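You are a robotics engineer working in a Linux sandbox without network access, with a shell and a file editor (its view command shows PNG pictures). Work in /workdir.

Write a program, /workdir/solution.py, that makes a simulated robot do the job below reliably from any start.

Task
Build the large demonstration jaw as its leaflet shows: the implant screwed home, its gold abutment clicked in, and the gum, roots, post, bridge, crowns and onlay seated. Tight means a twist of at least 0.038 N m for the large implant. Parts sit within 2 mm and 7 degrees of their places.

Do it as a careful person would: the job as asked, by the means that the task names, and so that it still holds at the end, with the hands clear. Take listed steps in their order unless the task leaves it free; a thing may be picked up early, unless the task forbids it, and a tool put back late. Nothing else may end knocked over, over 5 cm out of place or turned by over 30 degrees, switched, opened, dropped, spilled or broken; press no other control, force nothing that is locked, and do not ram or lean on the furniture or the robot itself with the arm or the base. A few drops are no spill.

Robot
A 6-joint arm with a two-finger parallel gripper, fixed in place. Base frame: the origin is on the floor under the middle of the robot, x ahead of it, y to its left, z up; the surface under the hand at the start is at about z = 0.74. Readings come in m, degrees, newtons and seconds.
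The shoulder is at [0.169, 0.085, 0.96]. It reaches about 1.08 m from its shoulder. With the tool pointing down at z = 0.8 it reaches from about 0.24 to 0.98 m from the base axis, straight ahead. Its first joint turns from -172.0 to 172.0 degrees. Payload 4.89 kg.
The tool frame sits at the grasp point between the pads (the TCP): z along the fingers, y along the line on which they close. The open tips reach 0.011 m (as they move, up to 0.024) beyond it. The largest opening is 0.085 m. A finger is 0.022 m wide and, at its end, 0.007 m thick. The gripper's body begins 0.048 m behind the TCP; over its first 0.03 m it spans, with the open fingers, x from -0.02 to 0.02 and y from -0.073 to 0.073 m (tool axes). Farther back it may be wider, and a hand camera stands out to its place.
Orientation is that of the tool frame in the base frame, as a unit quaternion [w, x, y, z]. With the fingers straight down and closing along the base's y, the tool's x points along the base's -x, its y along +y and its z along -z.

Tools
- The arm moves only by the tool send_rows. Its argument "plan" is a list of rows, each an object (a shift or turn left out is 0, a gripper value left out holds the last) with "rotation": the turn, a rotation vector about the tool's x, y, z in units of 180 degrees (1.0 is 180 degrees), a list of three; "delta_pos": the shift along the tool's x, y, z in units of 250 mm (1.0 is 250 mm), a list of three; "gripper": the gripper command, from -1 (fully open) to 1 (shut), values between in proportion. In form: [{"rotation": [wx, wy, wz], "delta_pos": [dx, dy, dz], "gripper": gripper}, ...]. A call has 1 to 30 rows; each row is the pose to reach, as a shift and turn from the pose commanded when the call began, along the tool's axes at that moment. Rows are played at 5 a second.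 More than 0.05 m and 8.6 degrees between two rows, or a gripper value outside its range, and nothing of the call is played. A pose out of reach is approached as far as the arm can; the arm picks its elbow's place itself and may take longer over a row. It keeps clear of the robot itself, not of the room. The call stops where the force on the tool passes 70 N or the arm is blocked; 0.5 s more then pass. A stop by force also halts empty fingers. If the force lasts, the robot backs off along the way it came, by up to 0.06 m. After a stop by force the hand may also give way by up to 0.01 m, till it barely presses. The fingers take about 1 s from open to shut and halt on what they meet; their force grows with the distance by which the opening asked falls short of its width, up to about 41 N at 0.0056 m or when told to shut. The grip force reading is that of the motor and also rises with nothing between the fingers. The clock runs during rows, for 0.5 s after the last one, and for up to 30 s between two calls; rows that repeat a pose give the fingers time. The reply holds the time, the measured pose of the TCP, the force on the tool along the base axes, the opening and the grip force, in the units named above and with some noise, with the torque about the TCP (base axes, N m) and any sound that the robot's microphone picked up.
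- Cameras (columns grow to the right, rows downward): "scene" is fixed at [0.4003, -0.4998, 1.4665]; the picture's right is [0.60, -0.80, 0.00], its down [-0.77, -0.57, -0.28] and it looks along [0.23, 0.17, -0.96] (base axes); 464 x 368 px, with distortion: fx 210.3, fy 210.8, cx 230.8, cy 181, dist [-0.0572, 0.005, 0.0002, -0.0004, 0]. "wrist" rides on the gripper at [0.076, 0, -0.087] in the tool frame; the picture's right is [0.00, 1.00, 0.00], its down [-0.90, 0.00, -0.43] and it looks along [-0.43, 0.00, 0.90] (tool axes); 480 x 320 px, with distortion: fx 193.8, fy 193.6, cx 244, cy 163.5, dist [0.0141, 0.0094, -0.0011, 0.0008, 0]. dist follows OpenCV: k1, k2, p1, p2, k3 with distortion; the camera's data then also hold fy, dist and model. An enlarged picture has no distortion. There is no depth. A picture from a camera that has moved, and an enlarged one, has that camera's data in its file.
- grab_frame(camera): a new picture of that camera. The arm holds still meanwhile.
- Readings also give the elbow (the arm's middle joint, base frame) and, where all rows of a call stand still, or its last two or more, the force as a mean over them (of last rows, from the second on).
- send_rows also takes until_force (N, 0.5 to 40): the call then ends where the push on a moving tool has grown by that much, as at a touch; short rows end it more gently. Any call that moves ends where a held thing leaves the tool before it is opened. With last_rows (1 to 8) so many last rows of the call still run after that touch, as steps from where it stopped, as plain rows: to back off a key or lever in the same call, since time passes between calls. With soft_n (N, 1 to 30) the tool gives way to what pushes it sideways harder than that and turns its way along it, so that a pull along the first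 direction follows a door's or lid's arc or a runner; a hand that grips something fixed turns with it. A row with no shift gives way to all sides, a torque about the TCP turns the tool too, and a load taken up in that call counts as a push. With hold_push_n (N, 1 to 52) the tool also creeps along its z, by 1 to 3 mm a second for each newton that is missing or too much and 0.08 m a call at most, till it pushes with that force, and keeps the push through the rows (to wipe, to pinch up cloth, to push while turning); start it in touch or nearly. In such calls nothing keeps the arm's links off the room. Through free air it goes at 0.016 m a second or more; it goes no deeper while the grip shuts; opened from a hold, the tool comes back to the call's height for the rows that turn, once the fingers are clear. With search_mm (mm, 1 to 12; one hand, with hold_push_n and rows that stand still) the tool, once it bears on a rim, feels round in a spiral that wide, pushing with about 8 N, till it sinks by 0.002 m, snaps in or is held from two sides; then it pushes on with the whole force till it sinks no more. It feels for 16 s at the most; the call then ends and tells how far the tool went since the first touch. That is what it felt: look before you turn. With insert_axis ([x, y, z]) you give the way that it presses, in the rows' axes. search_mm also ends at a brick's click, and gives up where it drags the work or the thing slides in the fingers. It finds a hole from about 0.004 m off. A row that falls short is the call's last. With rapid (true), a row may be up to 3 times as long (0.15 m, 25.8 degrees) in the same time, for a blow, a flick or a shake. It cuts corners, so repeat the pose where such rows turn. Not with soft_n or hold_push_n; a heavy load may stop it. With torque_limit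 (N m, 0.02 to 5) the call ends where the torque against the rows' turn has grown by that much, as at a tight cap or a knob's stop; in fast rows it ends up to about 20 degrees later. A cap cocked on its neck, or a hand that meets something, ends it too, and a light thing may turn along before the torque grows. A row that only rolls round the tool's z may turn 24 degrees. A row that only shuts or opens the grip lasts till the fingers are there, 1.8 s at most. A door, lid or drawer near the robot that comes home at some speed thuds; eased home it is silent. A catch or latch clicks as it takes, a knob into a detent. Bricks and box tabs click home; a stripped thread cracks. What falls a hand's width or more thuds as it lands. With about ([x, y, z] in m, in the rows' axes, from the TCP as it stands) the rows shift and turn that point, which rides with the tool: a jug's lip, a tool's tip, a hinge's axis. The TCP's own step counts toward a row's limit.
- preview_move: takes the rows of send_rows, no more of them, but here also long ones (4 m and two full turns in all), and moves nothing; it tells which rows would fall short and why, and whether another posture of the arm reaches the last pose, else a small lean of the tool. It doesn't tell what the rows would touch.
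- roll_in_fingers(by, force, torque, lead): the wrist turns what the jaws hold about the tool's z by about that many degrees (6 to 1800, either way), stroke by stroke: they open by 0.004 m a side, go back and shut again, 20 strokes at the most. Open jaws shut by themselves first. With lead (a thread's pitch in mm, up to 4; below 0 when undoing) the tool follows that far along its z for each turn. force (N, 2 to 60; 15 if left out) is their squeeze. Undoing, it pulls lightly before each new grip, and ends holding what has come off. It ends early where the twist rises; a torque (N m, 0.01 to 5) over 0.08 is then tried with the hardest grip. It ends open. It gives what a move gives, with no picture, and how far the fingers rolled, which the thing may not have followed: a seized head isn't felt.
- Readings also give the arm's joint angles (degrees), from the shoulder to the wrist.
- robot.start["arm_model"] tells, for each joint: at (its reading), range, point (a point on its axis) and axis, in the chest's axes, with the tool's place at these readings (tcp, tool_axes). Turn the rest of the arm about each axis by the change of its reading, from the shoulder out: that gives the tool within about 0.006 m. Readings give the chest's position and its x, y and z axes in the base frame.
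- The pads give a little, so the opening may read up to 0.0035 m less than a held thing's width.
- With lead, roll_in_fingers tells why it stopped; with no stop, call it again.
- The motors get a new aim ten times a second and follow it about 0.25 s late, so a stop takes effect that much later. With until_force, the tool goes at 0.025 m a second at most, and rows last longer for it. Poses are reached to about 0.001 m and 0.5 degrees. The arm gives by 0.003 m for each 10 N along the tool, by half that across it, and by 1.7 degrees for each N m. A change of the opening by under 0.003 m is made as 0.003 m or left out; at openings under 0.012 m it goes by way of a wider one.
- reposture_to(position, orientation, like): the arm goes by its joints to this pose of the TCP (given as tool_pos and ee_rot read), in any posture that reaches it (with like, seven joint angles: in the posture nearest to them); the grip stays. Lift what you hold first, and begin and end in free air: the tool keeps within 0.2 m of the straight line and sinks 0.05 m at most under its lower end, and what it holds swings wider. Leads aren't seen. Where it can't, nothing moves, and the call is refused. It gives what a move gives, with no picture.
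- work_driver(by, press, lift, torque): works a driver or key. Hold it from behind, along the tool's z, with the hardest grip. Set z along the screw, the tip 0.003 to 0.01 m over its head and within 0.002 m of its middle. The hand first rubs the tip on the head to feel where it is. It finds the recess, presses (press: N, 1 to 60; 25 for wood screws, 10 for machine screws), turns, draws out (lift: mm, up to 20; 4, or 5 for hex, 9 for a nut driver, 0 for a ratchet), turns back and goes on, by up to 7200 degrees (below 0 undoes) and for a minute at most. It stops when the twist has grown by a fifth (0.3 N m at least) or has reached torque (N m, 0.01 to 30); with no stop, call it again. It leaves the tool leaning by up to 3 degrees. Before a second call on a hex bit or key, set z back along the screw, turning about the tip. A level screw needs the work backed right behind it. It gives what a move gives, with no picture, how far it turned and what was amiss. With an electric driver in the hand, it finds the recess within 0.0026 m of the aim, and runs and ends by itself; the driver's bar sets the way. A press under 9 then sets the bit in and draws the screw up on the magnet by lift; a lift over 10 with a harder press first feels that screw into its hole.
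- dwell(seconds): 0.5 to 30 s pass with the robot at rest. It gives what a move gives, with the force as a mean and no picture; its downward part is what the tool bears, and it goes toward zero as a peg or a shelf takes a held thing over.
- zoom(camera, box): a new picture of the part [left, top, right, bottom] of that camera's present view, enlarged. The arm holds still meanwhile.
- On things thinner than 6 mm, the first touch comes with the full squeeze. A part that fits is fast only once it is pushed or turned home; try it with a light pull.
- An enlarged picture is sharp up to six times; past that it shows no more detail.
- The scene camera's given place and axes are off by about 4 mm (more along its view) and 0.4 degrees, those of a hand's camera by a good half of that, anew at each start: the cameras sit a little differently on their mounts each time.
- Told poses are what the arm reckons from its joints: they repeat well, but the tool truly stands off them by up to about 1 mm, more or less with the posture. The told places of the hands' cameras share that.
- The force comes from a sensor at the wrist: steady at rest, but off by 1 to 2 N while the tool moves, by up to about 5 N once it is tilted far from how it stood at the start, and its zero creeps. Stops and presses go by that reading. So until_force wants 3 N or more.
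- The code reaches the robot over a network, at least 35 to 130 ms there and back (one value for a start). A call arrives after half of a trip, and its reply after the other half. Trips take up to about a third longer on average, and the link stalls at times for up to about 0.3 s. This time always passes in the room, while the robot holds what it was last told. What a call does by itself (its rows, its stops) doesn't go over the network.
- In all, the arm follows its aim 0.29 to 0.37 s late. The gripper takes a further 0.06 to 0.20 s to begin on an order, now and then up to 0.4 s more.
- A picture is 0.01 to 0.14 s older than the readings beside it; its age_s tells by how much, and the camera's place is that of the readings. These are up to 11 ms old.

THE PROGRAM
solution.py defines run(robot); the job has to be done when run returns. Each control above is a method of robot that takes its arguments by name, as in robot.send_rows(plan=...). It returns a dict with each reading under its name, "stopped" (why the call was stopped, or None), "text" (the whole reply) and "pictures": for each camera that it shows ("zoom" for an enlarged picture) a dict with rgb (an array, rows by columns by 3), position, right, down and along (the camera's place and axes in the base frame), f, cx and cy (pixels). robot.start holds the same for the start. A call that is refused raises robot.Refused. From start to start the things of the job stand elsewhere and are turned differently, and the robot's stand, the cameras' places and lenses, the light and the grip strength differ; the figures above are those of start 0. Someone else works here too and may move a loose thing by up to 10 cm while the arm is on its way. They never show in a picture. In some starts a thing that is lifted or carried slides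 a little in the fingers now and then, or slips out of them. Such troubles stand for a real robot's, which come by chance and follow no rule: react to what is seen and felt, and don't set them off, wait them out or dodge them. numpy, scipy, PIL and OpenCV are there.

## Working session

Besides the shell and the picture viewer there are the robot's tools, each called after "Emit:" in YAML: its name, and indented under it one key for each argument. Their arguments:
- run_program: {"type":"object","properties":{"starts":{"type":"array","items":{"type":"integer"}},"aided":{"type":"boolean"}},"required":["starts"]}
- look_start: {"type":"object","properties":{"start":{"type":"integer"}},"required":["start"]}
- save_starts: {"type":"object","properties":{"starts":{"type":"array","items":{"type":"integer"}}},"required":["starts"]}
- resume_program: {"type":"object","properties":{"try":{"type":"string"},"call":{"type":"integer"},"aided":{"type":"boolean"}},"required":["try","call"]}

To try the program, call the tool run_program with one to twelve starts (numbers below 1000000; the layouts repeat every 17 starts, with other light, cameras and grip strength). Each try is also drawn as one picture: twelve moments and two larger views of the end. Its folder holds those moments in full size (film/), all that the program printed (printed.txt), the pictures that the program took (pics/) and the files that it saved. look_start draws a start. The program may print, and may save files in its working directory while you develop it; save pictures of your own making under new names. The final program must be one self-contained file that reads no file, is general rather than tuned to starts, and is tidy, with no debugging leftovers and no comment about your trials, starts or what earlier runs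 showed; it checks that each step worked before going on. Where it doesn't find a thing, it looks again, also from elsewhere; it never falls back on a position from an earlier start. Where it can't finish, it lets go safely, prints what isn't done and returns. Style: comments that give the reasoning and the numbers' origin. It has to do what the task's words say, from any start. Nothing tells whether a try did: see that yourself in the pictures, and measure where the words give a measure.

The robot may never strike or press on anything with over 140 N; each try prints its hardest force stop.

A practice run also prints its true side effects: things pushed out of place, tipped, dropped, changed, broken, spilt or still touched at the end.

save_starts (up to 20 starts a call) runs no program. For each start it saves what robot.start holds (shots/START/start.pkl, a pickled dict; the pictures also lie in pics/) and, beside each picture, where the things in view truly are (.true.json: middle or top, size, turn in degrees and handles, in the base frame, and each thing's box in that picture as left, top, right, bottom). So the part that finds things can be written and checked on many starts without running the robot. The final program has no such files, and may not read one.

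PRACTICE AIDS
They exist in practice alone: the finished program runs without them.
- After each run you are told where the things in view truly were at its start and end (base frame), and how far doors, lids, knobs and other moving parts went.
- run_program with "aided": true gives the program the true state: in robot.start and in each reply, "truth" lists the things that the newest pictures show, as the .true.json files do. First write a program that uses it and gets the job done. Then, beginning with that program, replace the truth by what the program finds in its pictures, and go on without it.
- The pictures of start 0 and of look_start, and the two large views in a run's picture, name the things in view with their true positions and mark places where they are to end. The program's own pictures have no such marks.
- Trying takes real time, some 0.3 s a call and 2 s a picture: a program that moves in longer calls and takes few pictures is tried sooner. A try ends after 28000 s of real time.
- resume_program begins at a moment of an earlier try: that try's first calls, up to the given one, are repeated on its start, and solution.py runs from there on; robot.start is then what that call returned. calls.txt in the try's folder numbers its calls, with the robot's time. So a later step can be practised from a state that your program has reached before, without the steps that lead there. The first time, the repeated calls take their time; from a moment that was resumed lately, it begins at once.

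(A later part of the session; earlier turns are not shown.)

```bash
cd /workdir/dev; grep -n "on_level" *.py | head; cat geom.py shapes.py see.py | cut -c1-130
```

```text
see.py:33:    def on_level(self, pixels, z):
t_77.py:22:    c=np.mean([v.on_level(v.size/2,.747) for v in V],0); print(c,[v.size for v in V])

MM = 0.001
EX, EY, UP = np.eye(3)


def rot(axis, degrees):
    axis = np.asarray(axis, float)
    return Rotation.from_rotvec(axis / np.linalg.norm(axis) * np.radians(degrees)).as_matrix()


def frame(p=(0, 0, 0), R=None):
    """A pose as a 4 x 4 matrix."""
    T = np.eye(4)
    T[:3, 3] = p
    if R is not None:
        T[:3, :3] = R
    return T


def place(T, points):
    return np.asarray(points) @ T[:3, :3].T + T[:3, 3]


inv = np.linalg.inv


def turn_of(T):
    """The rotation vector of a pose or a rotation."""
    return Rotation.from_matrix(T[:3, :3]).as_rotvec()


def angle_of(T):
    return np.degrees(np.linalg.norm(turn_of(T)))


def angle_between(a, b):
    return np.degrees(np.arctan2(np.linalg.norm(np.cross(a, b)), a @ b))


def tilt_of(T):
    return angle_between(T[:3, 2], UP)


def yaw_of(T):
    return np.degrees(np.arctan2(T[1, 0], T[0, 0]))


def wrap(degrees):
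    return (degrees + 180) % 360 - 180


def unit(v):
    return v / max(np.linalg.norm(v), 1e-12)


def ring(z, a, b, r=None, x=0.0):
    """A level ring of 28 points (mm): half sizes a and b, corner radius r; an ellipse without r."""
    if r is None:
        t = (np.arange(28) + 0.5) * np.pi / 14
        return np.c_[x + a * np.cos(t), b * np.sin(t), np.full(28, z)]
    quarter = np.repeat(np.arange(4), 7)
    t = (quarter + np.tile(np.linspace(0, 1, 7), 4)) * np.pi / 2
    sx, sy = np.array([1, -1, -1, 1])[quarter], np.array([1, 1, -1, -1])[quarter]
    return np.c_[x + sx * (a - r) + r * np.cos(t), sy * (b - r) + r * np.sin(t), np.full(28, z)]


def tooth_ring(z, a, b, power, x=0.0, y=0.0, taper=0.0, slope=0.0, saddle=0.0, cusps=0.0):
    """A ring of a crown (mm): a superellipse that narrows along y and whose height waves."""
    t = np.arange(28) * np.pi / 14
    c, s = np.cos(t), np.sin(t)
    r = (np.abs(c) ** power + np.abs(s) ** power) ** (-1 / power)
    return np.c_[x + a * r * c * (1 + taper * r * s), y + b * r * s,
                 z + slope * s + saddle * np.cos(2 * t) + cusps * np.cos(4 * t)]


class Shape:
    """A mesh of lofted solids, with the rims of holes drawn on their upper and lower faces. A smooth solid has a
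    crease only round its foot."""
    samples = 150  # of its outline

    def __init__(self, solids, rims=(), smooth=(), under=()):
        points, faces, creases, n = [], [], set(), 28
        k, k1 = np.arange(n), (np.arange(n) + 1) % n
        for number, rings in enumerate(solids):
            rings = np.array(rings)
            base = sum(len(p) for p in points)
            ends = base + rings.size // 3
            points += [rings.reshape(-1, 3), rings[[0, -1]].mean(1)]
            for level in range(len(rings) - 1):
                lo, hi = base + level * n, base + level * n + n
                faces += [np.c_[lo + k, lo + k1, hi + k1], np.c_[lo + k, hi + k1, hi + k]]
            faces += [np.c_[base + k1, base + k, np.full(n, ends)],
                      np.c_[ends - n + k, ends - n + k1, np.full(n, ends + 1)]]
            creases |= {tuple(sorted((base + level * n + i, base + level * n + j)))
                        for level in range(1 if number in smooth else len(rings)) for i, j in zip(k, k1)}
        self.faces = np.vstack(faces)
        self.points = np.vstack([*points, *under, *rims]) * MM
        corner = self.points[self.faces]
        normals = np.cross(corner[:, 1] - corner[:, 0], corner[:, 2] - corner[:, 0])
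        self.areas = np.linalg.norm(normals, axis=1) / 2
        self.normals = np.vstack([normals / (2 * self.areas[:, None] + 1e-18), -UP, UP])  # the last two for rims
        sides = {}
        for f, face in enumerate(self.faces):
            for i in range(3):
                sides.setdefault(tuple(sorted((face[i], face[i - 1]))), []).append(f)
        # An edge is a crease where its two faces meet at over 35 degrees.
        rows = [(*e, *f, e in creases and self.normals[f[0]] @ self.normals[f[1]] < 0.82) for e, f in sides.items()]
        for number, side in enumerate([-2] * len(under) + [-1] * len(rims)):
            base = sum(len(p) for p in points) + number * n
            rows += [(base + i, base + j, side, side, True) for i, j in zip(k, k1)]
        rows = np.array(rows, int)
        self.edges, self.sides, self.sharp = rows[:, :2], rows[:, 2:4], rows[:, 4] > 0
        self.rims = [np.float32(rim[:, :2] * MM) for rim in rims]
        self.low, self.high = self.points.min(0), self.points.max(0)
        self.middle = (self.low + self.high) / 2
        self.radius = np.linalg.norm(self.points - self.middle, axis=1).max()

    def joined(self, bodies):
        """This shape and these bodies, (shape, pose) each, as one rigid shape whose outline can be fitted."""
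        whole = copy(self)
        whole.samples = 500
        for shape, pose in bodies:
            points, faces = len(whole.points), len(whole.faces)
            whole.points = np.vstack([whole.points, place(pose, shape.points)])
            whole.faces = np.vstack([whole.faces, shape.faces + points])
            whole.edges = np.vstack([whole.edges, shape.edges + points])
            whole.sides = np.vstack([whole.sides, shape.sides + faces * (shape.sides >= 0)])
            whole.normals = np.vstack([whole.normals[:-2], shape.normals @ pose[:3, :3].T])
            whole.sharp = np.r_[whole.sharp, shape.sharp]
        return whole

    @cached_property
    def cloud(self):
        """Points all over the surface, one to 4 square mm."""
        chance = np.random.default_rng(0)
        faces = chance.choice(self.faces, int(self.areas.sum() / (2 * MM) ** 2), p=self.areas / self.areas.sum())
        spread = np.einsum("pc,pck->pk", chance.dirichlet([1, 1, 1], len(faces)), self.points[faces])
        return np.vstack([self.points, spread])

    def encloses(self, point):
        """Whether the point lies over 2 mm under the top, and not in a hole."""
        column = self.cloud[np.hypot(*(self.cloud - point)[:, :2].T) < 0.003, 2]
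        return (len(column) > 0 and column.min() < point[2] < column.max() - 0.002
                and all(cv2.pointPolygonTest(rim, point[:2], False) < 0 for rim in self.rims))

    def grounded(self, R):
        """The pose with this orientation that has its middle over the origin and its lowest point at z = 0."""
        return frame(np.r_[-(R @ self.middle)[:2], -(self.points @ R[2]).min()], R)

    @cached_property
    def facets(self):
        """Of its hull: their normals, and their distances from its centre."""
        planes = ConvexHull(self.points).equations
        return planes[:, :3], -planes[:, :3] @ self.cloud.mean(0) - planes[:, 3]

    def settled(self, R):
        """Its orientation once it has been put down turned so: it tips from facet to facet until its weight bears
        on the one that it lies on."""
        (downs, heights), down = self.facets, -R[2]
        for _ in range(20):
            down = downs[np.argmax(downs @ down / heights)]
        return Rotation.align_vectors([-UP], [R @ down])[0].as_matrix() @ R


def between(A, B, share):
    turn = Rotation.from_rotvec(share * turn_of(inv(A) @ B)).as_matrix()
    return frame(A[:3, 3] + share * (B[:3, 3] - A[:3, 3]), A[:3, :3] @ turn)


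def shifted(T, by):
    return frame(T[:3, 3] + by, T[:3, :3])


# The kit's shapes in mm, measured from enlarged pictures. Each has its origin in the middle of its foot, with
# z up and x along the jaw as it sits when built. Rows are the arguments of ring or tooth_ring.

def loft(*rows):
    return [ring(*row) for row in rows]


def crown(*rows, pit):
    """Tooth rings, closed by a small one that lies this far over the last."""
    rings = [tooth_ring(*row) for row in rows]
    middle = rings[-1].mean(0)
    return rings + [(rings[-1] - middle) * [0.25, 0.25, 0.1] + middle + [0, 0, pit]]


def sockets(z):
    return loft((z, 8.6, 11.2, 8.5, -70), (z, 9.5, 12.2, 9.4, -22.1),
                (z, 13.4, 14.3, 10.1, 35.5), (z, 13.4, 14.3, 10.1, 68.9))


BLOCK = Shape([loft((0, 111.7, 39.7, 8), (12, 111.7, 39.7, 8)), loft((12, 98.8, 23.9, 9.7), (52, 98.8, 23.9, 9.7))]
              + [loft((52, 2.45, 2.45, None, x), (57.4, 2.45, 2.45, None, x), (59.1, 1.7, 1.7, None, x))
                 for x in (-89, 91)], sockets(52) + loft((52, 6.05, 6.05, None, -45.9)))
RACK = Shape([loft((0, 188, 26, 4), (35.6, 188, 26, 4))],
             loft((35.6, 14, 14.8, 10.6, -164.5), (35.6, 9.1, 11.6, 8.9, -70.5), (35.6, 6, 6, None, -23.5),
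                  (35.6, 14, 14.8, 10.6, 23.5), (35.6, 10, 12.6, 9.8, 117.5),
                  (35.6, 2.9, 2.9, None, -117.5), (35.6, 3.8, 3.8, None, 70.5), (35.6, 8, 5.5, 2.5, 164.5)))
GUM = Shape([loft((0, 98.6, 22.6, 9.8), (8.4, 98.6, 22.6, 9.8), (9.3, 97.6, 21.6, 8.8))],
            sockets(9.3) + loft((9.3, 8.45, 8.45, None, -45.9), (9.3, 2.9, 2.9, None, -89), (9.3, 2.9, 2.9, None, 91)),
            smooth=[0])
IMPLANT = Shape([loft((0, 3.05, 3.05), (3.1, 5.4, 5.4), (28.1, 5.4, 5.4)), loft((28.1, 7.45, 7.45), (43, 7.45, 7.45))],
                loft((43, 4.2, 4.2)))
CANINE = Shape([loft((0, 2.7, 5.3, 1.6), (9.8, 4.7, 7.2, 4.5), (31, 7.35, 9.85, 7), (46, 7.35, 9.85, 7.2))],
               loft((46, 3.4, 3.4)))
PREMOLAR = Shape([loft((0, 3.7, 5.9, 2.2), (8.8, 5.8, 8, 5.5), (30.5, 8.5, 10.85, 7.5), (46, 8.5, 10.85, 8.4)),
                  loft((46, 5.5, 7.5), (57.3, 4.5, 6.1), (59.2, 3.2, 4.5))])
MOLAR_BODY = loft((0, 7.6, 8.3, 3.5), (10.6, 10.1, 10.9, 8), (30.4, 12.3, 13.1, 9.3), (46, 12.2, 13.1, 9))
MOLAR = Shape([MOLAR_BODY, loft((46, 8.2, 9.8), (57, 6.7, 8.2), (59.3, 4.8, 6.9))])
DRILLED = Shape([MOLAR_BODY, [tooth_ring(46, 12.3, 13.7, 2.95, 0, -0.3, 0.06),
                              tooth_ring(51.4, 14.6, 15.2, 2.95, 0, -0.1, 0.06),
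                              tooth_ring(59.1, 15.4, 16.4, 2.95, 0, -0.3, 0.07)]], loft((59.1, 8.4, 6.4, 3.1)))
POST = Shape([loft((0, 1.7, 1.7), (1, 2.3, 2.3), (13, 2.3, 2.3)), loft((13, 4.7, 6.7), (23.7, 4, 5.7), (26.4, 2.9, 4))])
ABUTMENT = Shape([loft((0, 2.5, 2.5), (1, 3.2, 3.2), (8, 3.2, 3.2)), loft((8, 7.55, 7.55), (8.7, 7.55, 7.55)),
                  loft((8.7, 5.7, 5.7), (19.2, 4.9, 4.9), (22.1, 3.4, 3.4))])
ONLAY = Shape([loft((0, 6.5, 4, 2), (7, 7, 4.5, 2)), crown(
    (7, 15.1, 16.3, 3.1, 0.1, 0.1, 0.08), (10.7, 15, 16.1, 2.8, -0.2, 0, 0.06, 0, -0.3, -0.9),
    (13.9, 13.1, 15.4, 2.9, 0.6, -0.5, 0.13, 0.6, -0.7, -1.4),
    (18.3, 9.8, 12.7, 3.2, -0.5, 0.2, 0.05, 0.9, 1.2, -1.6), pit=-3)], smooth=[1])
BRIDGE = Shape([crown(
    (0, 8.1, 10.9, 2.6, -31.8, -0.1, 0.01), (5.3, 10, 12.6, 2.9, -31.2, -0.1, 0.02, 0.5, -0.2, 0.6),
    (14, 9.8, 13.5, 2.9, -32.2, -0.1, 0, 0.5, 0.7, 0.3), (20.3, 9.5, 12.4, 2.6, -31.3, -0.2, -0.03, 0.3, 0.2, 0.2),
    (24, 6.9, 10.2, 2.6, -31.9, -0.9, -0.03, 0.3, -0.6, -0.1), pit=-3), crown(
    (1, 12.7, 12.2, 3.1, -4.3, 0.2, 0.04, -0.2, -0.2, -0.3), (4.9, 15.8, 14.2, 3.1, -3.9, 0.2, -0.06, -0.5, 0.1, -0.3),
    (11.4, 17.4, 15.6, 2.9, -4.1, 0.5, -0.07, 0.6, 0, -0.8), (19, 15.7, 14.9, 2.9, -3.9, 0.4, -0.09, 0.2, 0.4, -0.2),
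    (22.9, 12.1, 11.9, 3.3, -4.5, 0.1, -0.03, 0.4, 0.2, -0.4), pit=-3), crown(
    (0, 13.2, 13.1, 2.7, 26.5, 0.1, 0.08), (4.3, 15, 15.1, 3.1, 26.6, 0.3, 0.07, 0.4, 0.2, -0.3),
    (13, 16.1, 16.5, 3.1, 26.5, 0.2, 0.07, -0.1, 0.9, 0.3), (18.9, 14.9, 15.7, 2.7, 26.8, 0, 0.11, 0.1, -0.2, -1),
    (22.2, 12.6, 12.2, 3.6, 26.7, -0.4, 0.13, 0.3, -1.1, -0.4), pit=-3)], smooth=[0, 1, 2],
    under=loft((0, 5.9, 7.9, None, -31.3), (0, 8.6, 10.2, None, 26.3)))
POINTED = Shape([crown(
    (0, 7.2, 11.1, 2.25, -0.1, 1.6, -0.09), (5, 8.4, 12.5, 2.3, 0.1, 1, -0.06, -0.5, 0.4, 0.5),
    (12, 11.1, 10.9, 1.9, 0.1, -0.2, 0.1, -0.1, 0, -0.1), (21.6, 10.4, 6.1, 2.3, -0.2, -1.1, 0.26, -1.2, -0.4, -0.5),
    (25.7, 8.4, 4.5, 1.6, 0, -0.9, 0.12, -1.2, 0.3, -1.1), (29.5, 3.2, 1.9, 2, 0.2, -0.5, 0, -0.8, -0.3, -0.1),
    pit=1.2)], smooth=[0], under=loft((0, 5.1, 7.1)))
IMPLANT_CROWN = Shape([crown(
    (0, 8.4, 10.6, 2.6, 0, 0.2, -0.11), (5.5, 10.4, 12.8, 2.3, 0, 0, -0.09, -0.4, 0.6, -0.3),
    (10.9, 10.8, 13.6, 2.4, 0, 0.2, -0.09, 0.4, -0.2, -0.4), (17, 10.3, 13, 2.3, 0, 0.2, -0.1, -0.3, -1.1, -0.6),
    (20.7, 9.4, 11.7, 2.3, 0.1, -0.1, 0, -0.1, -2.2, -0.2), (22.9, 8.8, 9.1, 2.1, -0.1, -0.4, 0, 0.1, -3.7, 0.4),
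    pit=-1.9)], smooth=[0], under=loft((0, 6.1, 6.1)))


def camera_pose(picture):
    axes = np.c_[picture["right"], picture["down"], picture["along"]]
    return frame(picture["position"], Rotation.from_matrix(axes).as_matrix())


class View:
    """An enlarged picture (no distortion) with its camera and its colour edges. The camera truly stands
    off its told pose by the mount; blockers are bodies that may hide things."""

    def __init__(self, picture, told=None, mount=np.eye(4), blockers=()):
        self.told = camera_pose(picture) if told is None else told
        self.set_mount(mount)
        self.f, self.centre = picture["f"], np.array([picture["cx"], picture["cy"]])
        self.rgb = picture["rgb"]
        self.size = np.array(self.rgb.shape[1::-1])
        self.blockers = list(blockers)

    def set_mount(self, mount):
        self.pose = self.told @ mount
        self.R, self.eye = self.pose[:3, :3], self.pose[:3, 3]

    def project(self, points):
        q = (np.asarray(points) - self.eye) @ self.R
        depth = np.maximum(q[..., 2], 0.005)
        return self.centre + self.f * q[..., :2] / depth[..., None], depth

    def rays(self, pixels):
        q = (np.asarray(pixels, float) - self.centre) / self.f
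        return np.concatenate([q, np.ones(q.shape[:-1] + (1,))], -1) @ self.R.T

    def on_level(self, pixels, z):
        rays = self.rays(pixels)
        return self.eye + rays * ((z - self.eye[2]) / np.minimum(rays[..., 2:], -1e-3))

    def inside(self, pixels, margin=0):
        return np.all((pixels >= margin) & (pixels <= self.size - 1 - margin), -1)

    @cached_property
    def tensor(self):
        return edge_tensor(self.rgb)

    @lru_cache(32)
    def directions(self, blur):
        return directions(self.tensor, blur)

    @cached_property
    def tint(self):
        """Per pixel: how yellow and how green it is, as log ratios that shade doesn't change."""
        r, g, b = cv2.split(np.log(cv2.GaussianBlur(self.rgb.astype(np.float32), (0, 0), 1.5) + 4))
        return np.dstack([r - b, g - (r + b) / 2])


def edge_tensor(rgb, valid=slice(None)):
    """Per pixel: the squared colour gradient in units of the picture's grain, as its doubled-angle
    vector and its size. Soft shadows are filtered out."""
    r, g, b = cv2.split(rgb.astype(np.float32))
    light = cv2.GaussianBlur((r + g + b) / 3, (0, 0), 8) + 40
    total = 0
    for channel in ((r + g + b) / 3, r - g, (r + g) / 2 - b):
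        channel = (cv2.GaussianBlur(channel, (0, 0), 1.0) - 0.7 * cv2.GaussianBlur(channel, (0, 0), 4)) / light
        gx, gy = cv2.Sobel(channel, -1, 1, 0) / 8, cv2.Sobel(channel, -1, 0, 1) / 8
        grain = max(np.percentile((gx * gx + gy * gy)[valid], 40) * 2, 0.0012 ** 2)
        total = total + np.dstack([gx * gx - gy * gy, 2 * gx * gy, gx * gx + gy * gy]) / np.float32(grain)
    return total


def directions(tensor, blur):
    """The edges' doubled-angle vectors, all clear ones of about the same length, blurred by so many pixels."""
    return cv2.GaussianBlur(tensor[..., :2] / (tensor[..., 2:] + 5 ** 2), (0, 0), blur)


def sample(image, pixels):
    pixels = np.asarray(pixels, np.float32)
    flat = pixels.reshape(-1, 2)
    rows = -(-len(flat) // 1024)
    grid = np.zeros((max(rows, 1) * 1024, 2), np.float32)
    grid[:len(flat)] = flat
    out = cv2.remap(image, grid.reshape(-1, 1024, 2), None, cv2.INTER_LINEAR)
    return out.reshape((-1,) + image.shape[2:])[:len(flat)].reshape(pixels.shape[:-1] + image.shape[2:])


def hidden(view, pixels, depth, bodies, slack=0.0012):
    """Which of these points lie behind one of the bodies, (shape, pose) each."""
    out = np.zeros(len(pixels), bool)
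    if not len(pixels):
        return out
    low, high = pixels.min(0), pixels.max(0)
    for shape, pose in bodies:
        uv, z = view.project(place(pose, shape.points))
        if np.any(uv.max(0) < low) or np.any(uv.min(0) > high):
            continue
        tri = uv[shape.faces]
        e1, e2 = tri[:, 1] - tri[:, 0], tri[:, 2] - tri[:, 0]
        det = e1[:, 0] * e2[:, 1] - e1[:, 1] * e2[:, 0]
        keep = (det < -1e-6) & np.all(tri.max(1) > low, 1) & np.all(tri.min(1) < high, 1)
        if not keep.any():
            continue
        e1, e2, det, corner, w = e1[keep], e2[keep], det[keep], tri[keep, 0], 1 / z[shape.faces[keep]]
        ka, kb = np.array([e2[:, 1], -e2[:, 0]]) / det, np.array([-e1[:, 1], e1[:, 0]]) / det
        a, b = pixels @ ka - (corner.T * ka).sum(0), pixels @ kb - (corner.T * kb).sum(0)
        i, j = np.nonzero((a > 1e-3) & (b > 1e-3) & (a + b < 0.999))
        near = 1 / (w[j, 0] + a[i, j] * (w[j, 1] - w[j, 0]) + b[i, j] * (w[j, 2] - w[j, 0]))
        out[i[near < depth[i] - slack]] = True
    return out


def outline(shape, pose, view, others=(), count=None):
    """Points on the shape's visible silhouettes and creases: where they are on the shape,
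    their pixels and their unit normals in the picture."""
    eye, count = place(inv(pose), view.eye), count or shape.samples
    to_eye = eye - shape.points[shape.edges[:, 0]]
    facing = np.einsum("esk,ek->es", shape.normals[shape.sides], to_eye) > 0
    chosen = shape.edges[(facing[:, 0] != facing[:, 1]) | (shape.sharp & facing.any(1))]
    uv = view.project(place(pose, shape.points))[0]
    step = uv[chosen[:, 1]] - uv[chosen[:, 0]]
    length = np.linalg.norm(step, axis=1)
    ends = np.cumsum(length)
    along = (np.arange(count) + 0.5) / count * ends[-1]
    which = np.searchsorted(ends, along)
    share = (1 - (ends[which] - along) / length[which])[:, None]
    local = shape.points[chosen[which, 0]] * (1 - share) + shape.points[chosen[which, 1]] * share
    pixels, depth = view.project(place(pose, local))
    normals = step[which, ::-1] * [1, -1] / length[which, None]
    keep = view.inside(pixels, 3)
    keep[keep] = ~hidden(view, pixels[keep], depth[keep], [(shape, pose), *others, *view.blockers])
    return local[keep], pixels[keep], normals[keep]


def strength(view, pixels, normals):
    """The edge strength across these normals, in grains; the pixels may have further axes."""
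    t = sample(view.tensor, pixels)
    c, s = normals[..., 0] ** 2 - normals[..., 1] ** 2, 2 * normals[..., 0] * normals[..., 1]
    return np.sqrt(np.maximum(t[..., 0] * c + t[..., 1] * s, 0))


def match_edges(view, pixels, normals, reach):
    """Along each normal, the offset (px) of the likeliest edge within reach, and its weight (0 to 1)."""
    steps = np.arange(-np.ceil(reach) - 1, np.ceil(reach) + 2)
    s = strength(view, pixels[:, None] + steps[:, None] * normals[:, None], normals[:, None])
    left, mid, right = s[:, :-2], s[:, 1:-1], s[:, 2:]
    weight = np.where((mid >= left) & (mid > right), mid ** 2 / (mid ** 2 + 4 ** 2), 0)
    best = np.argmax(weight * (1 + 0.15 * np.log1p(mid)) * np.exp(-0.7 * (steps[1:-1] / reach) ** 2), 1)
    i = np.arange(len(s))
    left, mid, right = left[i, best], mid[i, best], right[i, best]
    fine = np.clip((right - left) / (2 * np.maximum(2 * mid - left - right, 1e-6)), -0.5, 0.5)
    return steps[best + 1] + fine, weight[i, best]


def edge_terms(shape, pose, view, others, reach, count=None):
    """For each visible outline point: its place, the pixels by which it moves across the edge per
    metre of shift, the offset of the edge found there, its weight, and the pixels per metre.
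    reach is in metres."""
    local, pixels, normals = outline(shape, pose, view, others, count)
    points = place(pose, local)
    depth = (points - view.eye) @ view.R[:, 2]
    scale = view.f / np.median(depth) if len(depth) else 1.0
    offset, weight = match_edges(view, pixels, normals, max(reach * scale, 1.5))
    slope = np.c_[normals, -((pixels - view.centre) * normals).sum(1) / view.f] * (view.f / depth)[:, None]
    return points, slope @ view.R.T, offset, weight, scale


def twist(step, about=np.zeros(3)):
    """The pose change for a shift and a rotation vector, turning about this point."""
    R = Rotation.from_rotvec(step[3:6]).as_matrix()
    return frame(about - R @ about + step[:3], R)


# How far a fit may leave its first guess: mm along x, y, z and degrees about them.
LEVEL = (20, 20, 0.01, 0.01, 0.01, 30)
RESTING = (10, 10, 1, 1, 1, 30)
FREE = (10, 10, 5, 15, 15, 20)
REACHES = (3, 2, 1.4, 1, 0.7, 0.5, 0.5)


def fit(shape, pose, views, others=(), spread=FREE, reaches=REACHES, axes=np.eye(3), mount=None, count=None):
    """The pose that lays the shape's outline on the pictures' edges, by Gauss-Newton steps that look for edges
    within ever smaller reaches (mm). The spread counts along these axes. Given the camera's mount, it is
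    fitted too, and returned as well."""
    both = np.kron(np.eye(2), axes)
    prior = both @ np.diag(1 / (np.array(spread) * np.repeat([MM, np.pi / 180], 3)) ** 2) @ both.T
    guess, size = pose, 6 if mount is None else 12
    for reach in reaches:
        middle = place(pose, shape.middle)
        moved = np.r_[middle - place(guess, shape.middle), turn_of(pose @ inv(guess))]
        H, g = np.diag([0.0] * 6 + [1e5] * 3 + [1e4] * 3), np.zeros(12)
        H[:6, :6], g[:6] = prior, -prior @ moved
        for view in views:
            if mount is not None:
                view.set_mount(mount)
            points, slope, offset, weight, scale = edge_terms(shape, pose, view, others, reach * MM, count)
            J = np.c_[slope, np.cross(points - middle, slope),
                      -slope @ view.R, -np.cross(points - view.eye, slope) @ view.R]
            # Neighbouring points share their errors, so about five of them count as one.
            scatter = max(0.35 * reach * MM * scale, 0.7)
            weight = 0.2 * weight / (scatter ** 2 + offset ** 2)
            H += J.T @ (J * weight[:, None])
            g += J.T @ (weight * offset)
        step = np.linalg.solve(H[:size, :size], g[:size])
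        pose = twist(step, middle) @ pose
        if mount is not None:
            mount = mount @ twist(step[6:])
    return pose if mount is None else (pose, mount)


def support(shape, pose, views, others=(), within=0.35):
    """The share of the visible outline that has an edge within about so many mm. It is taken lengthwise and
    crosswise, so that a pair of parallel edges doesn't pass for a long part."""
    found, whole = np.zeros(2), np.zeros(2)
    for view in views:
        _, pixels, normals = outline(shape, pose, view, others)
        if len(pixels):
            tolerance = max(within * MM * view.f / np.linalg.norm(place(pose, shape.middle) - view.eye), 0.7)
            offset, weight = match_edges(view, pixels, normals, 2 * tolerance)
            ways = (normals @ np.linalg.eigh(normals.T @ normals)[1]) ** 2
            found, whole = found + weight * np.exp(-0.5 * (offset / tolerance) ** 2) @ ways, whole + ways.sum(0)
    overall = found.sum() / max(whole.sum(), 1)
    return np.sqrt(np.prod((found + 4 * overall) / (whole + 4))) * min(1, whole.sum() / 40)


def tints(points, views, others=()):
    """The tints at those of these points that can be seen."""
    found = [np.zeros((0, 2))]
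    for view in views:
        pixels, depth = view.project(points)
        seen = view.inside(pixels, 2) & ~hidden(view, pixels, depth, [*others, *view.blockers])
        found.append(sample(view.tint, pixels[seen]))
    return np.vstack(found)


def without(view, bodies):
    """The view with the edges of these known bodies wiped out, so that they can't pass for those of a part."""
    keep, wiped = np.ones(view.tensor.shape[:2], np.uint8), copy(view)
    for shape, pose in bodies:
        for pixel in outline(shape, pose, view, bodies, 1500)[1]:
            cv2.circle(keep, pixel.round().astype(int), 2, 0, -1)
    wiped.tensor = view.tensor * keep[..., None]
    return wiped


def refit(shape, pose, views, others, spreads, **options):
    """The best (support, pose) of fits with these spreads, each with the handicap that a freer fit has to make up."""
    poses = [(fit(shape, pose, views, others, spread, **options), handicap) for spread, handicap in spreads.items()]
    return max(((support(shape, T, views, others) - handicap, T) for T, handicap in poses), key=first)


def first(entry):
    return entry[0]


class Eye:
    """The wrist camera. Its told place is about 1 mm off the tool's told pose, so it is reckoned from the tool."""

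    def __init__(self, robot, arm):
        self.robot, self.arm = robot, arm
        self.whole = View(robot.start["pictures"]["wrist"])
        self.in_tool, self.mount = inv(arm.pose) @ self.whole.told, np.eye(4)

    def take(self, box):
        picture = self.robot.zoom(camera="wrist", box=[int(round(edge)) for edge in box])["pictures"]["zoom"]
        # The picture's axes are told more finely than the tool's quaternion.
        tool = self.arm.pose = frame(self.arm.pose[:3, 3], camera_pose(picture)[:3, :3] @ self.in_tool[:3, :3].T)
        return View(picture, tool @ self.in_tool, self.mount, [(hand_shape(round(self.arm.opening / MM)), tool)])

    def take_of(self, shape, pose, margin=0.008):
        """The smallest picture that holds this body; a box under a sixth of the view would show no more."""
        q = place(inv(self.arm.pose @ self.in_tool) @ pose, shape.points)
        scale = self.whole.f / np.maximum(q[:, 2:], 0.03)
        pixels = self.whole.centre + q[:, :2] * scale
        low, high = np.clip([(pixels - margin * scale).min(0), (pixels + margin * scale).max(0)], 0, self.whole.size)
        half = self.whole.size / 2 * np.clip(((high - low) / self.whole.size).max(), 1 / 6, 1)
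        middle = np.clip((low + high) / 2, half, self.whole.size - half)
        return self.take([*(middle - half), *(middle + half)])
```

```bash
cd /workdir/dev; cat find.py arm.py parts.py
```

```text
def find_bar(shape, views, centre, span, cell=2 * MM):
    """Likely poses of the block, the rack or the gum within the span around a point of the table, best first.
    The pictures are redrawn as from straight above at the level of its upper face, where that face has its
    true form, and that form is tried at every place and heading."""
    level = shape.points[-1, 2]  # the last points are a rim's
    steps = np.arange(-span, span, cell)
    grid = centre + np.dstack([*np.meshgrid(steps, steps), np.full((len(steps),) * 2, level)])
    edges, seen = 0, 0
    for view in views:
        pixels = view.project(grid)[0]
        valid = view.inside(pixels, 4)
        if valid.sum() > 500:
            size = view.f * cell / (view.eye[2] - centre[2])
            picture = sample(cv2.GaussianBlur(view.rgb, (0, 0), 0.4 * size), np.clip(pixels, 0, view.size - 1))
            edges, seen = edges + directions(edge_tensor(picture, valid), 0.5) * valid[..., None], seen + valid
    if not np.any(seen):
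        return []
    edges = cv2.split((edges / np.maximum(seen, 1)[..., None]).astype(np.float32))
    above = View({"rgb": np.zeros((3000, 3000, 0)), "f": 1e5, "cx": 1500, "cy": 1500}, frame([0, 0, 15], rot(EX, 180)))
    points, _, normals = outline(shape, np.eye(4), above, count=500)
    top = np.abs(points[:, 2] - level) < 1.5 * MM
    points, normals = points[top, :2] @ [1, 1j], normals[top] @ [1, -1j]
    half, peaks = int(shape.radius / cell) + 2, []
    for heading in np.arange(0, 2 * np.pi, 2.5 * cell / shape.radius):
        turn = np.exp(1j * heading)
        stencil = np.zeros((2 * half + 1,) * 2, complex)
        at = np.round(points * turn / cell) + half * (1 + 1j)
        np.add.at(stencil, (at.imag.astype(int), at.real.astype(int)), (normals * turn) ** 2 / len(points))
        score = sum(cv2.filter2D(edge, -1, part.astype(np.float32), borderType=cv2.BORDER_CONSTANT)
                    for edge, part in zip(edges, (stencil.real, stencil.imag)))
        row, column = np.unravel_index(score.argmax(), score.shape)
        peaks.append((score.max(), frame(grid[row, column] - UP * level, rot(UP, np.degrees(heading)))))
    return distinct(peaks, shape, 4)


def candidates(part, rests, spot, views, others, reach=0.02):
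    """(score, pose) of a part that lies in one of these ways with its middle within reach of the spot: for each
    heading, the place where its outline matches best."""
    shape, steps = part.shape, np.linspace(-reach, reach, 19)
    shifts = np.dstack([*np.meshgrid(steps, steps), np.zeros((19, 19))]).reshape(-1, 1, 3)
    for rest in rests:
        span = 360 / (part.twins if abs(rest[2, 2]) > 0.99 else 1)
        for heading in np.arange(0, span, min(20, np.degrees(0.008 / shape.radius))):
            pose, total, count = frame(spot, rot(UP, heading)) @ rest, 0, 0
            for view in views:
                local, _, normals = outline(shape, pose, view, others, 50)
                pixels, depth = view.project(place(pose, local) + shifts)
                if len(local):
                    edges = sample(view.directions(round(1.2 * MM * view.f / depth.mean() * 2) / 2), pixels)
                    wanted = (normals @ [1, 1j]) ** 2
                    total, count = total + edges[..., 0] @ wanted.real + edges[..., 1] @ wanted.imag, count + len(local)
            if count:
                yield total.max() / max(count, 20 * len(views)), shifted(pose, shifts[total.argmax(), 0])


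def facing(views, point, count=4):
    """The views that show this point best: large, and not at the picture's rim."""
    views = [view for view in views if view.inside(view.project(point)[0], 12)]
    return sorted(views, key=lambda view: np.linalg.norm(view.eye - point) / view.f)[:count]


def distinct(scored, shape, count, accept=lambda pose: True):
    """The best of these (score, pose) that differ by over 8 mm somewhere on the shape."""
    kept = []
    for score, pose in sorted(scored, key=first, reverse=True):
        if len(kept) < count and all(distance(shape, pose, other) > 0.008 for _, other in kept) and accept(pose):
            kept.append((score, pose))
    return kept


def distance(shape, a, b):
    return np.linalg.norm(place(a - b, shape.points), axis=1).max()


class Trouble(Exception):
    """A step did not work; the message says which."""


DOWN = np.diag([-1.0, 1.0, -1.0])  # fingers straight down, closing along the base's y
OPEN = 0.085
BALL = np.array([rot(UP, turn) @ rot(EY, slope) @ EX for turn in range(0, 360, 30) for slope in (0, 25, 50, 75)])


def tip_reach(opening):
    """How far the fingertips stand beyond the TCP: they swing on 57 mm links, from 11 mm when open to 24."""
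    return np.sqrt(0.05715 ** 2 - (opening / 2 - 0.00587) ** 2) - 0.03285


def outward(point):
    return unit(point * [1, 1, 0])


class Arm:
    """Motion and kinematics. Rows count from the commanded pose, which isn't told, so it is tracked as aim."""

    def __init__(self, robot):
        self.robot = robot
        start, model = robot.start, robot.start["arm_model"]
        self.joints = [i for i, axis in enumerate(model["axis"]) if any(axis)]
        chest = frame(start["chest position"], np.array(start["chest axes"]).T)
        self.rest, self.limits = np.array(model["at"])[self.joints], np.array(model["range"])[self.joints]
        self.pivots = place(chest, np.array(model["point"])[self.joints])
        self.axes = np.array([unit(chest[:3, :3] @ model["axis"][i]) for i in self.joints])
        self.tool = chest @ frame(model["tcp"], Rotation.from_matrix(np.array(model["tool_axes"]).T).as_matrix())
        self.read(start)
        self.aim = self.pose

    def read(self, reply):
        w, x, y, z = reply["ee_rot"]
        self.pose = frame(reply["tool_pos"], Rotation.from_quat([x, y, z, w]).as_matrix())
        self.angles = np.array(reply["joint angles"])[self.joints]
        self.force = np.array(reply.get("mean force", reply["ft_force"]))
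        self.opening, self.reply = reply["grip_width"], reply
        return reply

    def forward(self, angles):
        """The tool's pose, and a point on each joint's axis and that axis."""
        turns = Rotation.from_rotvec(self.axes * np.radians(angles - self.rest)[:, None]).as_matrix()
        T, pivots, axes = np.eye(4), [], []
        for turn, pivot, axis in zip(turns, self.pivots, self.axes):
            pivots.append(place(T, pivot))
            axes.append(T[:3, :3] @ axis)
            T = T @ frame(pivot - turn @ pivot, turn)
        return T @ self.tool, np.array(pivots), np.array(axes)

    def solve(self, T, near=None):
        """Joint angles for a tool pose in the elbow-up posture, or None. The elbow stays 12 degrees from
        straight, the wrist 20 from its singularity and the last joint 6 from its stops."""
        if near is None:
            bearing = np.degrees(np.arctan2(T[1, 3] - self.pivots[0, 1], T[0, 3] - self.pivots[0, 0]))
            near = [bearing - 12, 35, 85, 120, 90, wrap(bearing - 12 - yaw_of(T[:3, :3] @ DOWN))]
        q = np.array(near, float)
        for _ in range(30):
            now, pivots, axes = self.forward(q)
            error = np.r_[T[:3, 3] - now[:3, 3], 0.3 * turn_of(T[:3, :3] @ now[:3, :3].T)]
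            if np.linalg.norm(error) < 3e-4:
                q[5] = wrap(q[5])
                inside = np.all((q > self.limits[:, 0] + 6) & (q < self.limits[:, 1] - 6))
                return q if inside and 20 < q[4] < 160 else None
            J = np.vstack([np.cross(axes, now[:3, 3] - pivots).T, 0.3 * axes.T])
            step = np.degrees(np.linalg.solve(J.T @ J + 1e-4 * np.eye(6), J.T @ error))
            q += step * min(1, 25 / np.abs(step).max())
            q[2] = max(q[2], 12)
        return None

    def links(self, angles):
        """Points around the wrist and the end of the forearm, taken as balls of 65 mm radius. The forearm lies
        to one side along the axis of the fourth joint."""
        _, pivots, axes = self.forward(angles)
        along = unit(pivots[2] - pivots[3])
        centres = [pivots[4]] + [pivots[3] + side * axes[3] + back * along
                                 for side in (-0.1, 0, 0.1) for back in (0, 0.1)]
        return (np.array(centres)[:, None] + 0.065 * BALL).reshape(-1, 3)

    def play(self, poses, opening=None, **options):
        """Send these tool poses as rows, 30 to a call. Returns why it stopped, or None."""
        for done in range(0, len(poses), 30):
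            batch, plan = poses[done:done + 30], []
            for pose in batch:
                step = inv(self.aim) @ pose
                plan.append({"delta_pos": (step[:3, 3] / 0.25).tolist(), "rotation": (turn_of(step) / np.pi).tolist()})
                if opening is not None:
                    plan[-1]["gripper"] = float(np.clip(1 - 2 * opening / OPEN, -1, 1))
            before = self.force
            reply = self.read(self.robot.send_rows(plan=plan, **options))
            if reply["stopped"] or "hold_push_n" in options:
                self.aim = self.pose
                return reply["stopped"]
            # The arm lands anywhere within about 0.6 mm and 0.35 degrees of its aim, so a reading
            # corrects the aim only in part, and not at all while a load bends the arm.
            self.aim = batch[-1]
            if max(np.linalg.norm(self.force), np.linalg.norm(before)) < 4:
                if np.linalg.norm((self.pose - self.aim)[:3, 3]) > 0.006:
                    self.aim = self.pose
                    return "it fell short"
                self.aim = between(self.aim, self.pose, 0.25)
        return None

    def line(self, T, step=0.04, rest=0, opening=None, **options):
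        """Straight to T in rows of at most this step, then as many rows at rest."""
        count = max(np.linalg.norm(T[:3, 3] - self.aim[:3, 3]) / step, angle_of(inv(self.aim) @ T) / 8, 1)
        count = int(np.ceil(count))
        poses = [between(self.aim, T, k / count) for k in range(1, count + 1)]
        return self.play(poses + [T] * rest, opening, **options)

    def crossing(self, T, level):
        """Poses from over the tool to over T, at this level or higher. The tool turns as it would on a move by
        joints, which keeps the last joint within its stops, and is drawn in where it would be out of reach."""
        goal = self.solve(T)
        if goal is None:
            raise Trouble("a pose is out of reach")
        start, end = [np.r_[pose[:2, 3], max(pose[2, 3], level)] for pose in (self.aim, T)]
        count = int(np.ceil(max(np.linalg.norm(end - start) / 0.04, np.abs(goal - self.angles).max() / 7, 1)))
        poses = []
        for share in np.linspace(0, 1, count + 1):
            angles = self.angles + (goal - self.angles) * share
            R = {0: self.aim, 1: T}.get(share, self.forward(angles)[0])[:3, :3]
            pose = frame(start + (end - start) * share, R)
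            drawn = (shifted(pose, -by * outward(pose[:3, 3])) for by in np.arange(0, 0.1, 0.01))
            poses.append(next((near for near in drawn if self.solve(near, angles) is not None), pose))
        return poses

    def follow(self, corners, opening=None):
        """Through free air by these poses, in rows within the limit of 0.05 m and 8.6 degrees."""
        poses = []
        for a, b in zip([self.aim] + corners, corners):
            count = int(np.ceil(max(np.linalg.norm(b[:3, 3] - a[:3, 3]) / 0.045, angle_of(inv(a) @ b) / 8.3) - 1e-3))
            poses += [between(a, b, k / count) for k in range(1, count + 1)]
        stopped = self.play(poses + corners[-1:], opening)
        if stopped:
            raise Trouble(f"the arm was stopped on its way ({stopped})")

    def feel(self, T, force=4, step=0.004):
        """Slowly straight to T. Returns whether something is in the way. The force reads a few newtons off while the
        tool moves, so a stop over 3.5 mm from the end counts only if a second go gets no farther."""
        stop = None
        while self.line(T, step, rest=1, until_force=force):
            here = self.pose[:3, 3]
            if np.linalg.norm(here - T[:3, 3]) < 0.0035 or (stop is not None and np.linalg.norm(here - stop) < 0.0007):
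                return True
            stop = here
        return False

    def relax(self):
        """Take the load off: the arm gives by 0.3 mm a newton, so its aim may lie far from where it is."""
        for _ in range(3):
            if np.linalg.norm(self.force) > 3:
                self.line(shifted(self.aim, self.force * [0.5, 0.5, 1] * 0.0003), rest=2)
        if np.linalg.norm(self.force) < 4:
            self.aim = self.pose

    def set_opening(self, opening):
        self.play([self.aim] * 3, opening)


# The least and the most (yellow, green) of the kit's materials, against the block's white. Metal mirrors what is near.
IVORY, DENTINE, PINK = [(-0.15, -0.06), (0.22, 0.06)], [(0.18, 0), (0.55, 0.13)], [(0.15, -0.5), (0.55, -0.2)]
STEEL, GOLD, TOOTH = [(-0.45, -0.17), (0.27, 0.04)], [(0.48, -0.08), (1.4, 0.4)], [IVORY[0], DENTINE[1]]


class Part:
    """A piece of the kit. seat and home: its foot's x and z (mm) on the block and in the rack. grip: the height
    on it (mm) that the pads close on, and by how much the tips reach past that. twins: in how many turns about
    its axis it looks the same. catch: how far (mm) over its seat it comes to bear on a thread or a snap.
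    slot: where in the rack it can be stood up, if not at home; it may be let go there from so high (drop, mm)
    and so far from upright (slant, degrees)."""

    def __init__(self, name, shape, tints=None, seat=None, grip=None, twins=1, catch=0, home=None, slot=None,
                 drop=0, slant=0):
        self.name, self.shape, self.tints, self.twins = name, shape, tints, twins
        self.catch, self.drop, self.slant = catch * MM, drop * MM, slant
        self.seat, self.home, self.slot = [frame([at[0] * MM, 0, at[1] * MM]) if at else None
                                           for at in (seat, home, drop and (slot or home))]
        self.pose, self.guessed, self.not_at, self.misses, self.bumps = None, False, [], 0, 0
        self.brought, self.fast, self.seated = False, not catch, False
        if grip:
            self.grip, self.depth = np.array(grip) * MM

    @property
    def body(self):
        return self.shape, self.pose

    @property
    def middle(self):
        return place(self.pose, self.shape.middle)

    @cached_property
    def rests(self):
        """Upright, then every other way of lying that looks different, the likeliest first."""
        fallen = [self.shape.settled(tumble[:3, :3]) for tumble in self.tumbles]
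        rests = [np.eye(4)]
        for R in sorted(fallen, key=lambda R: -sum(R[2] @ other[2] > 0.98 for other in fallen)):
            if all(angle_between(R[2], twin[2, :3]) > 25 for rest in rests for twin in self.twins_of(rest)):
                rests.append(frame(R=R))
        return [self.shape.grounded(rest[:3, :3]) for rest in rests]

    @cached_property
    def leanings(self):
        """Lying with one end up on something low, such as the gum."""
        lying = [rest for rest in self.rests[1:4] if abs(rest[2, 2]) < 0.3 and self.shape.high[2] > 0.04]
        return [self.shape.grounded(rot(np.cross(rest[:3, 2], UP), pitch) @ rest[:3, :3])
                for rest in lying for pitch in (-14, 14, 24)]

    @cached_property
    def tumbles(self):
        """Every way up, 30 degrees apart, as it may have fallen against something."""
        return [self.shape.grounded(rot(EY, tilt) @ rot(UP, roll))
                for tilt in range(30, 181, 30) for roll in range(0, 360 // self.twins, 30)]

    def like(self, pose, other):
        """Of the poses that look the same as this one, the nearest to the other."""
        if self.twins == ROUND:
            z = pose[:3, 2]
            y = unit(np.cross(z, other[:3, 0]))
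            return frame(pose[:3, 3], np.c_[np.cross(y, z), y, z]) if y.any() else pose
        return min(self.twins_of(pose), key=lambda T: angle_of(inv(T) @ other))

    def twins_of(self, pose, least=1):
        count = max(self.twins, least)
        return [pose @ frame(R=rot(UP, 360 * k / count)) for k in range(count)]

    @property
    def least(self):
        """The share of its outline that has to match from near by. Where the part is, over 0.5 does as a rule, and
        elsewhere under 0.4. Dark metal in a grainy picture may give only 0.35, so each search in vain asks less."""
        return max(0.3, 0.42 - 0.05 * self.misses)

    def lose(self, score=0.0):
        """It isn't here. If a survey took something else for it, the next is not to do so again, as long as this
        score is too little."""
        if self.guessed:
            self.not_at.append((self.middle, score))
        self.pose, self.misses = None, self.misses + 1

    def off(self, pose):
        """How far the part is from this pose: the shift of its middle along the pose's axes, and the angle."""
        step = inv(pose) @ self.like(self.pose, pose)
        return place(step, self.shape.middle) - self.shape.middle, angle_of(step)

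    def near(self, pose):
        """Whether it stands in or on this seat or slot, though perhaps not home or the wrong way round."""
        shift = self.off(pose)[0]
        return np.hypot(*shift[:2]) < 0.004 and shift[2] < 0.01 and self.pose[2, 2] > 0.98


ROUND = 24


def kit():
    """The parts in the order of the leaflet. The abutment's peg is short, so it is stood up in the implant's wide
    hole, where its flange rights it."""
    return [Part("implant", IMPLANT, STEEL, (-45.9, 24), (36, 5), ROUND, catch=5.6, home=(-23.5, 7.9), drop=14),
            Part("gum", GUM, PINK, (0, 52), (4.5, 3.3)),
            Part("canine root", CANINE, DENTINE, (-70, 21), (41, 5), 2, home=(-70.5, 5), drop=16),
            Part("premolar root", PREMOLAR, DENTINE, (-22.1, 21), (42, 5), 2, home=(117.5, 5), drop=16),
            Part("molar root", MOLAR, DENTINE, (35.5, 21), (42, 5), 2, home=(-164.5, 5), drop=16),
            Part("drilled molar", DRILLED, TOOTH, (68.9, 21), (55, 6), home=(23.5, 5), drop=16),
            Part("post", POST, STEEL, (-70, 54), (19, 4), 2, home=(-117.5, 23), drop=9),
            Part("abutment", ABUTMENT, GOLD, (-45.9, 59.9), (15, 4), ROUND, catch=5.5, home=(70.5, 28.4),
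                 slot=(-23.5, 27.6), drop=4, slant=28),
            Part("bridge", BRIDGE, IVORY, (9.2, 67), (12, 8)),
            Part("pointed crown", POINTED, IVORY, (-70, 67.4), (7, 4.5)),
            Part("implant crown", IMPLANT_CROWN, IVORY, (-45.9, 67.4), (12, 8)),
            Part("onlay", ONLAY, GOLD, (68.9, 73), (12, 2.8), home=(164.5, 28.4))]


def hand_boxes(grip, opening):
    """Boxes (x from, to, y from, to, z from, to; m) that hold one half of the hand while it closes from this
    opening to that grip: pad, its backing, knuckle, body, base, wrist and camera."""
    inner, outer, tip = grip / 2 / MM, opening / 2 / MM, tip_reach(grip) / MM
    return MM * np.array([[-11, 11, inner, outer + 7.5, tip - 38, tip],
                          [-8, 8, inner + 2, outer + 14, tip - 40, tip - 6],
                          [-20, 20, inner + 2, outer + 31, tip - 62, tip - 36],
                          [-20, 20, 0, max(66, outer + 31), -100, -48],
                          [-42, 42, 0, 45, -250, -70],
                          [35, 102, 0, 26, -125, -70]])


@lru_cache(None)
def hand_shape(opening_mm):
    """What the hand hides from its camera, a little larger than it is."""
    solids = []
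    for x0, x1, y0, y1, z0, z1 in hand_boxes(opening_mm * MM, opening_mm * MM)[:4] / MM:
        for side in (1, -1):
            solids.append([ring(z, x1 + 0.7, (y1 - y0) / 2 + 1, 0.1) + [0, side * (y0 + y1) / 2, 0]
                           for z in (z0, z1 + 0.7)])
    return Shape(solids)


@lru_cache(None)
def hand_cloud(grip_mm, opening_mm):
    """Points on the faces of the hand's boxes: 3 mm apart on the fingers, 8 mm on the rest."""
    points = []
    for number, box in enumerate(hand_boxes(grip_mm * MM, opening_mm * MM)):
        ends = box.reshape(3, 2)
        steps = [np.linspace(a, b, int((b - a) / (0.003 if number < 2 else 0.008)) + 2) for a, b in ends]
        grid = np.stack(np.meshgrid(*steps), -1).reshape(-1, 3)
        points.append(grid[np.isclose(grid[..., None], ends).any((1, 2))])
    return np.vstack([np.vstack(points) * [1, side, 1] for side in (1, -1)])
```

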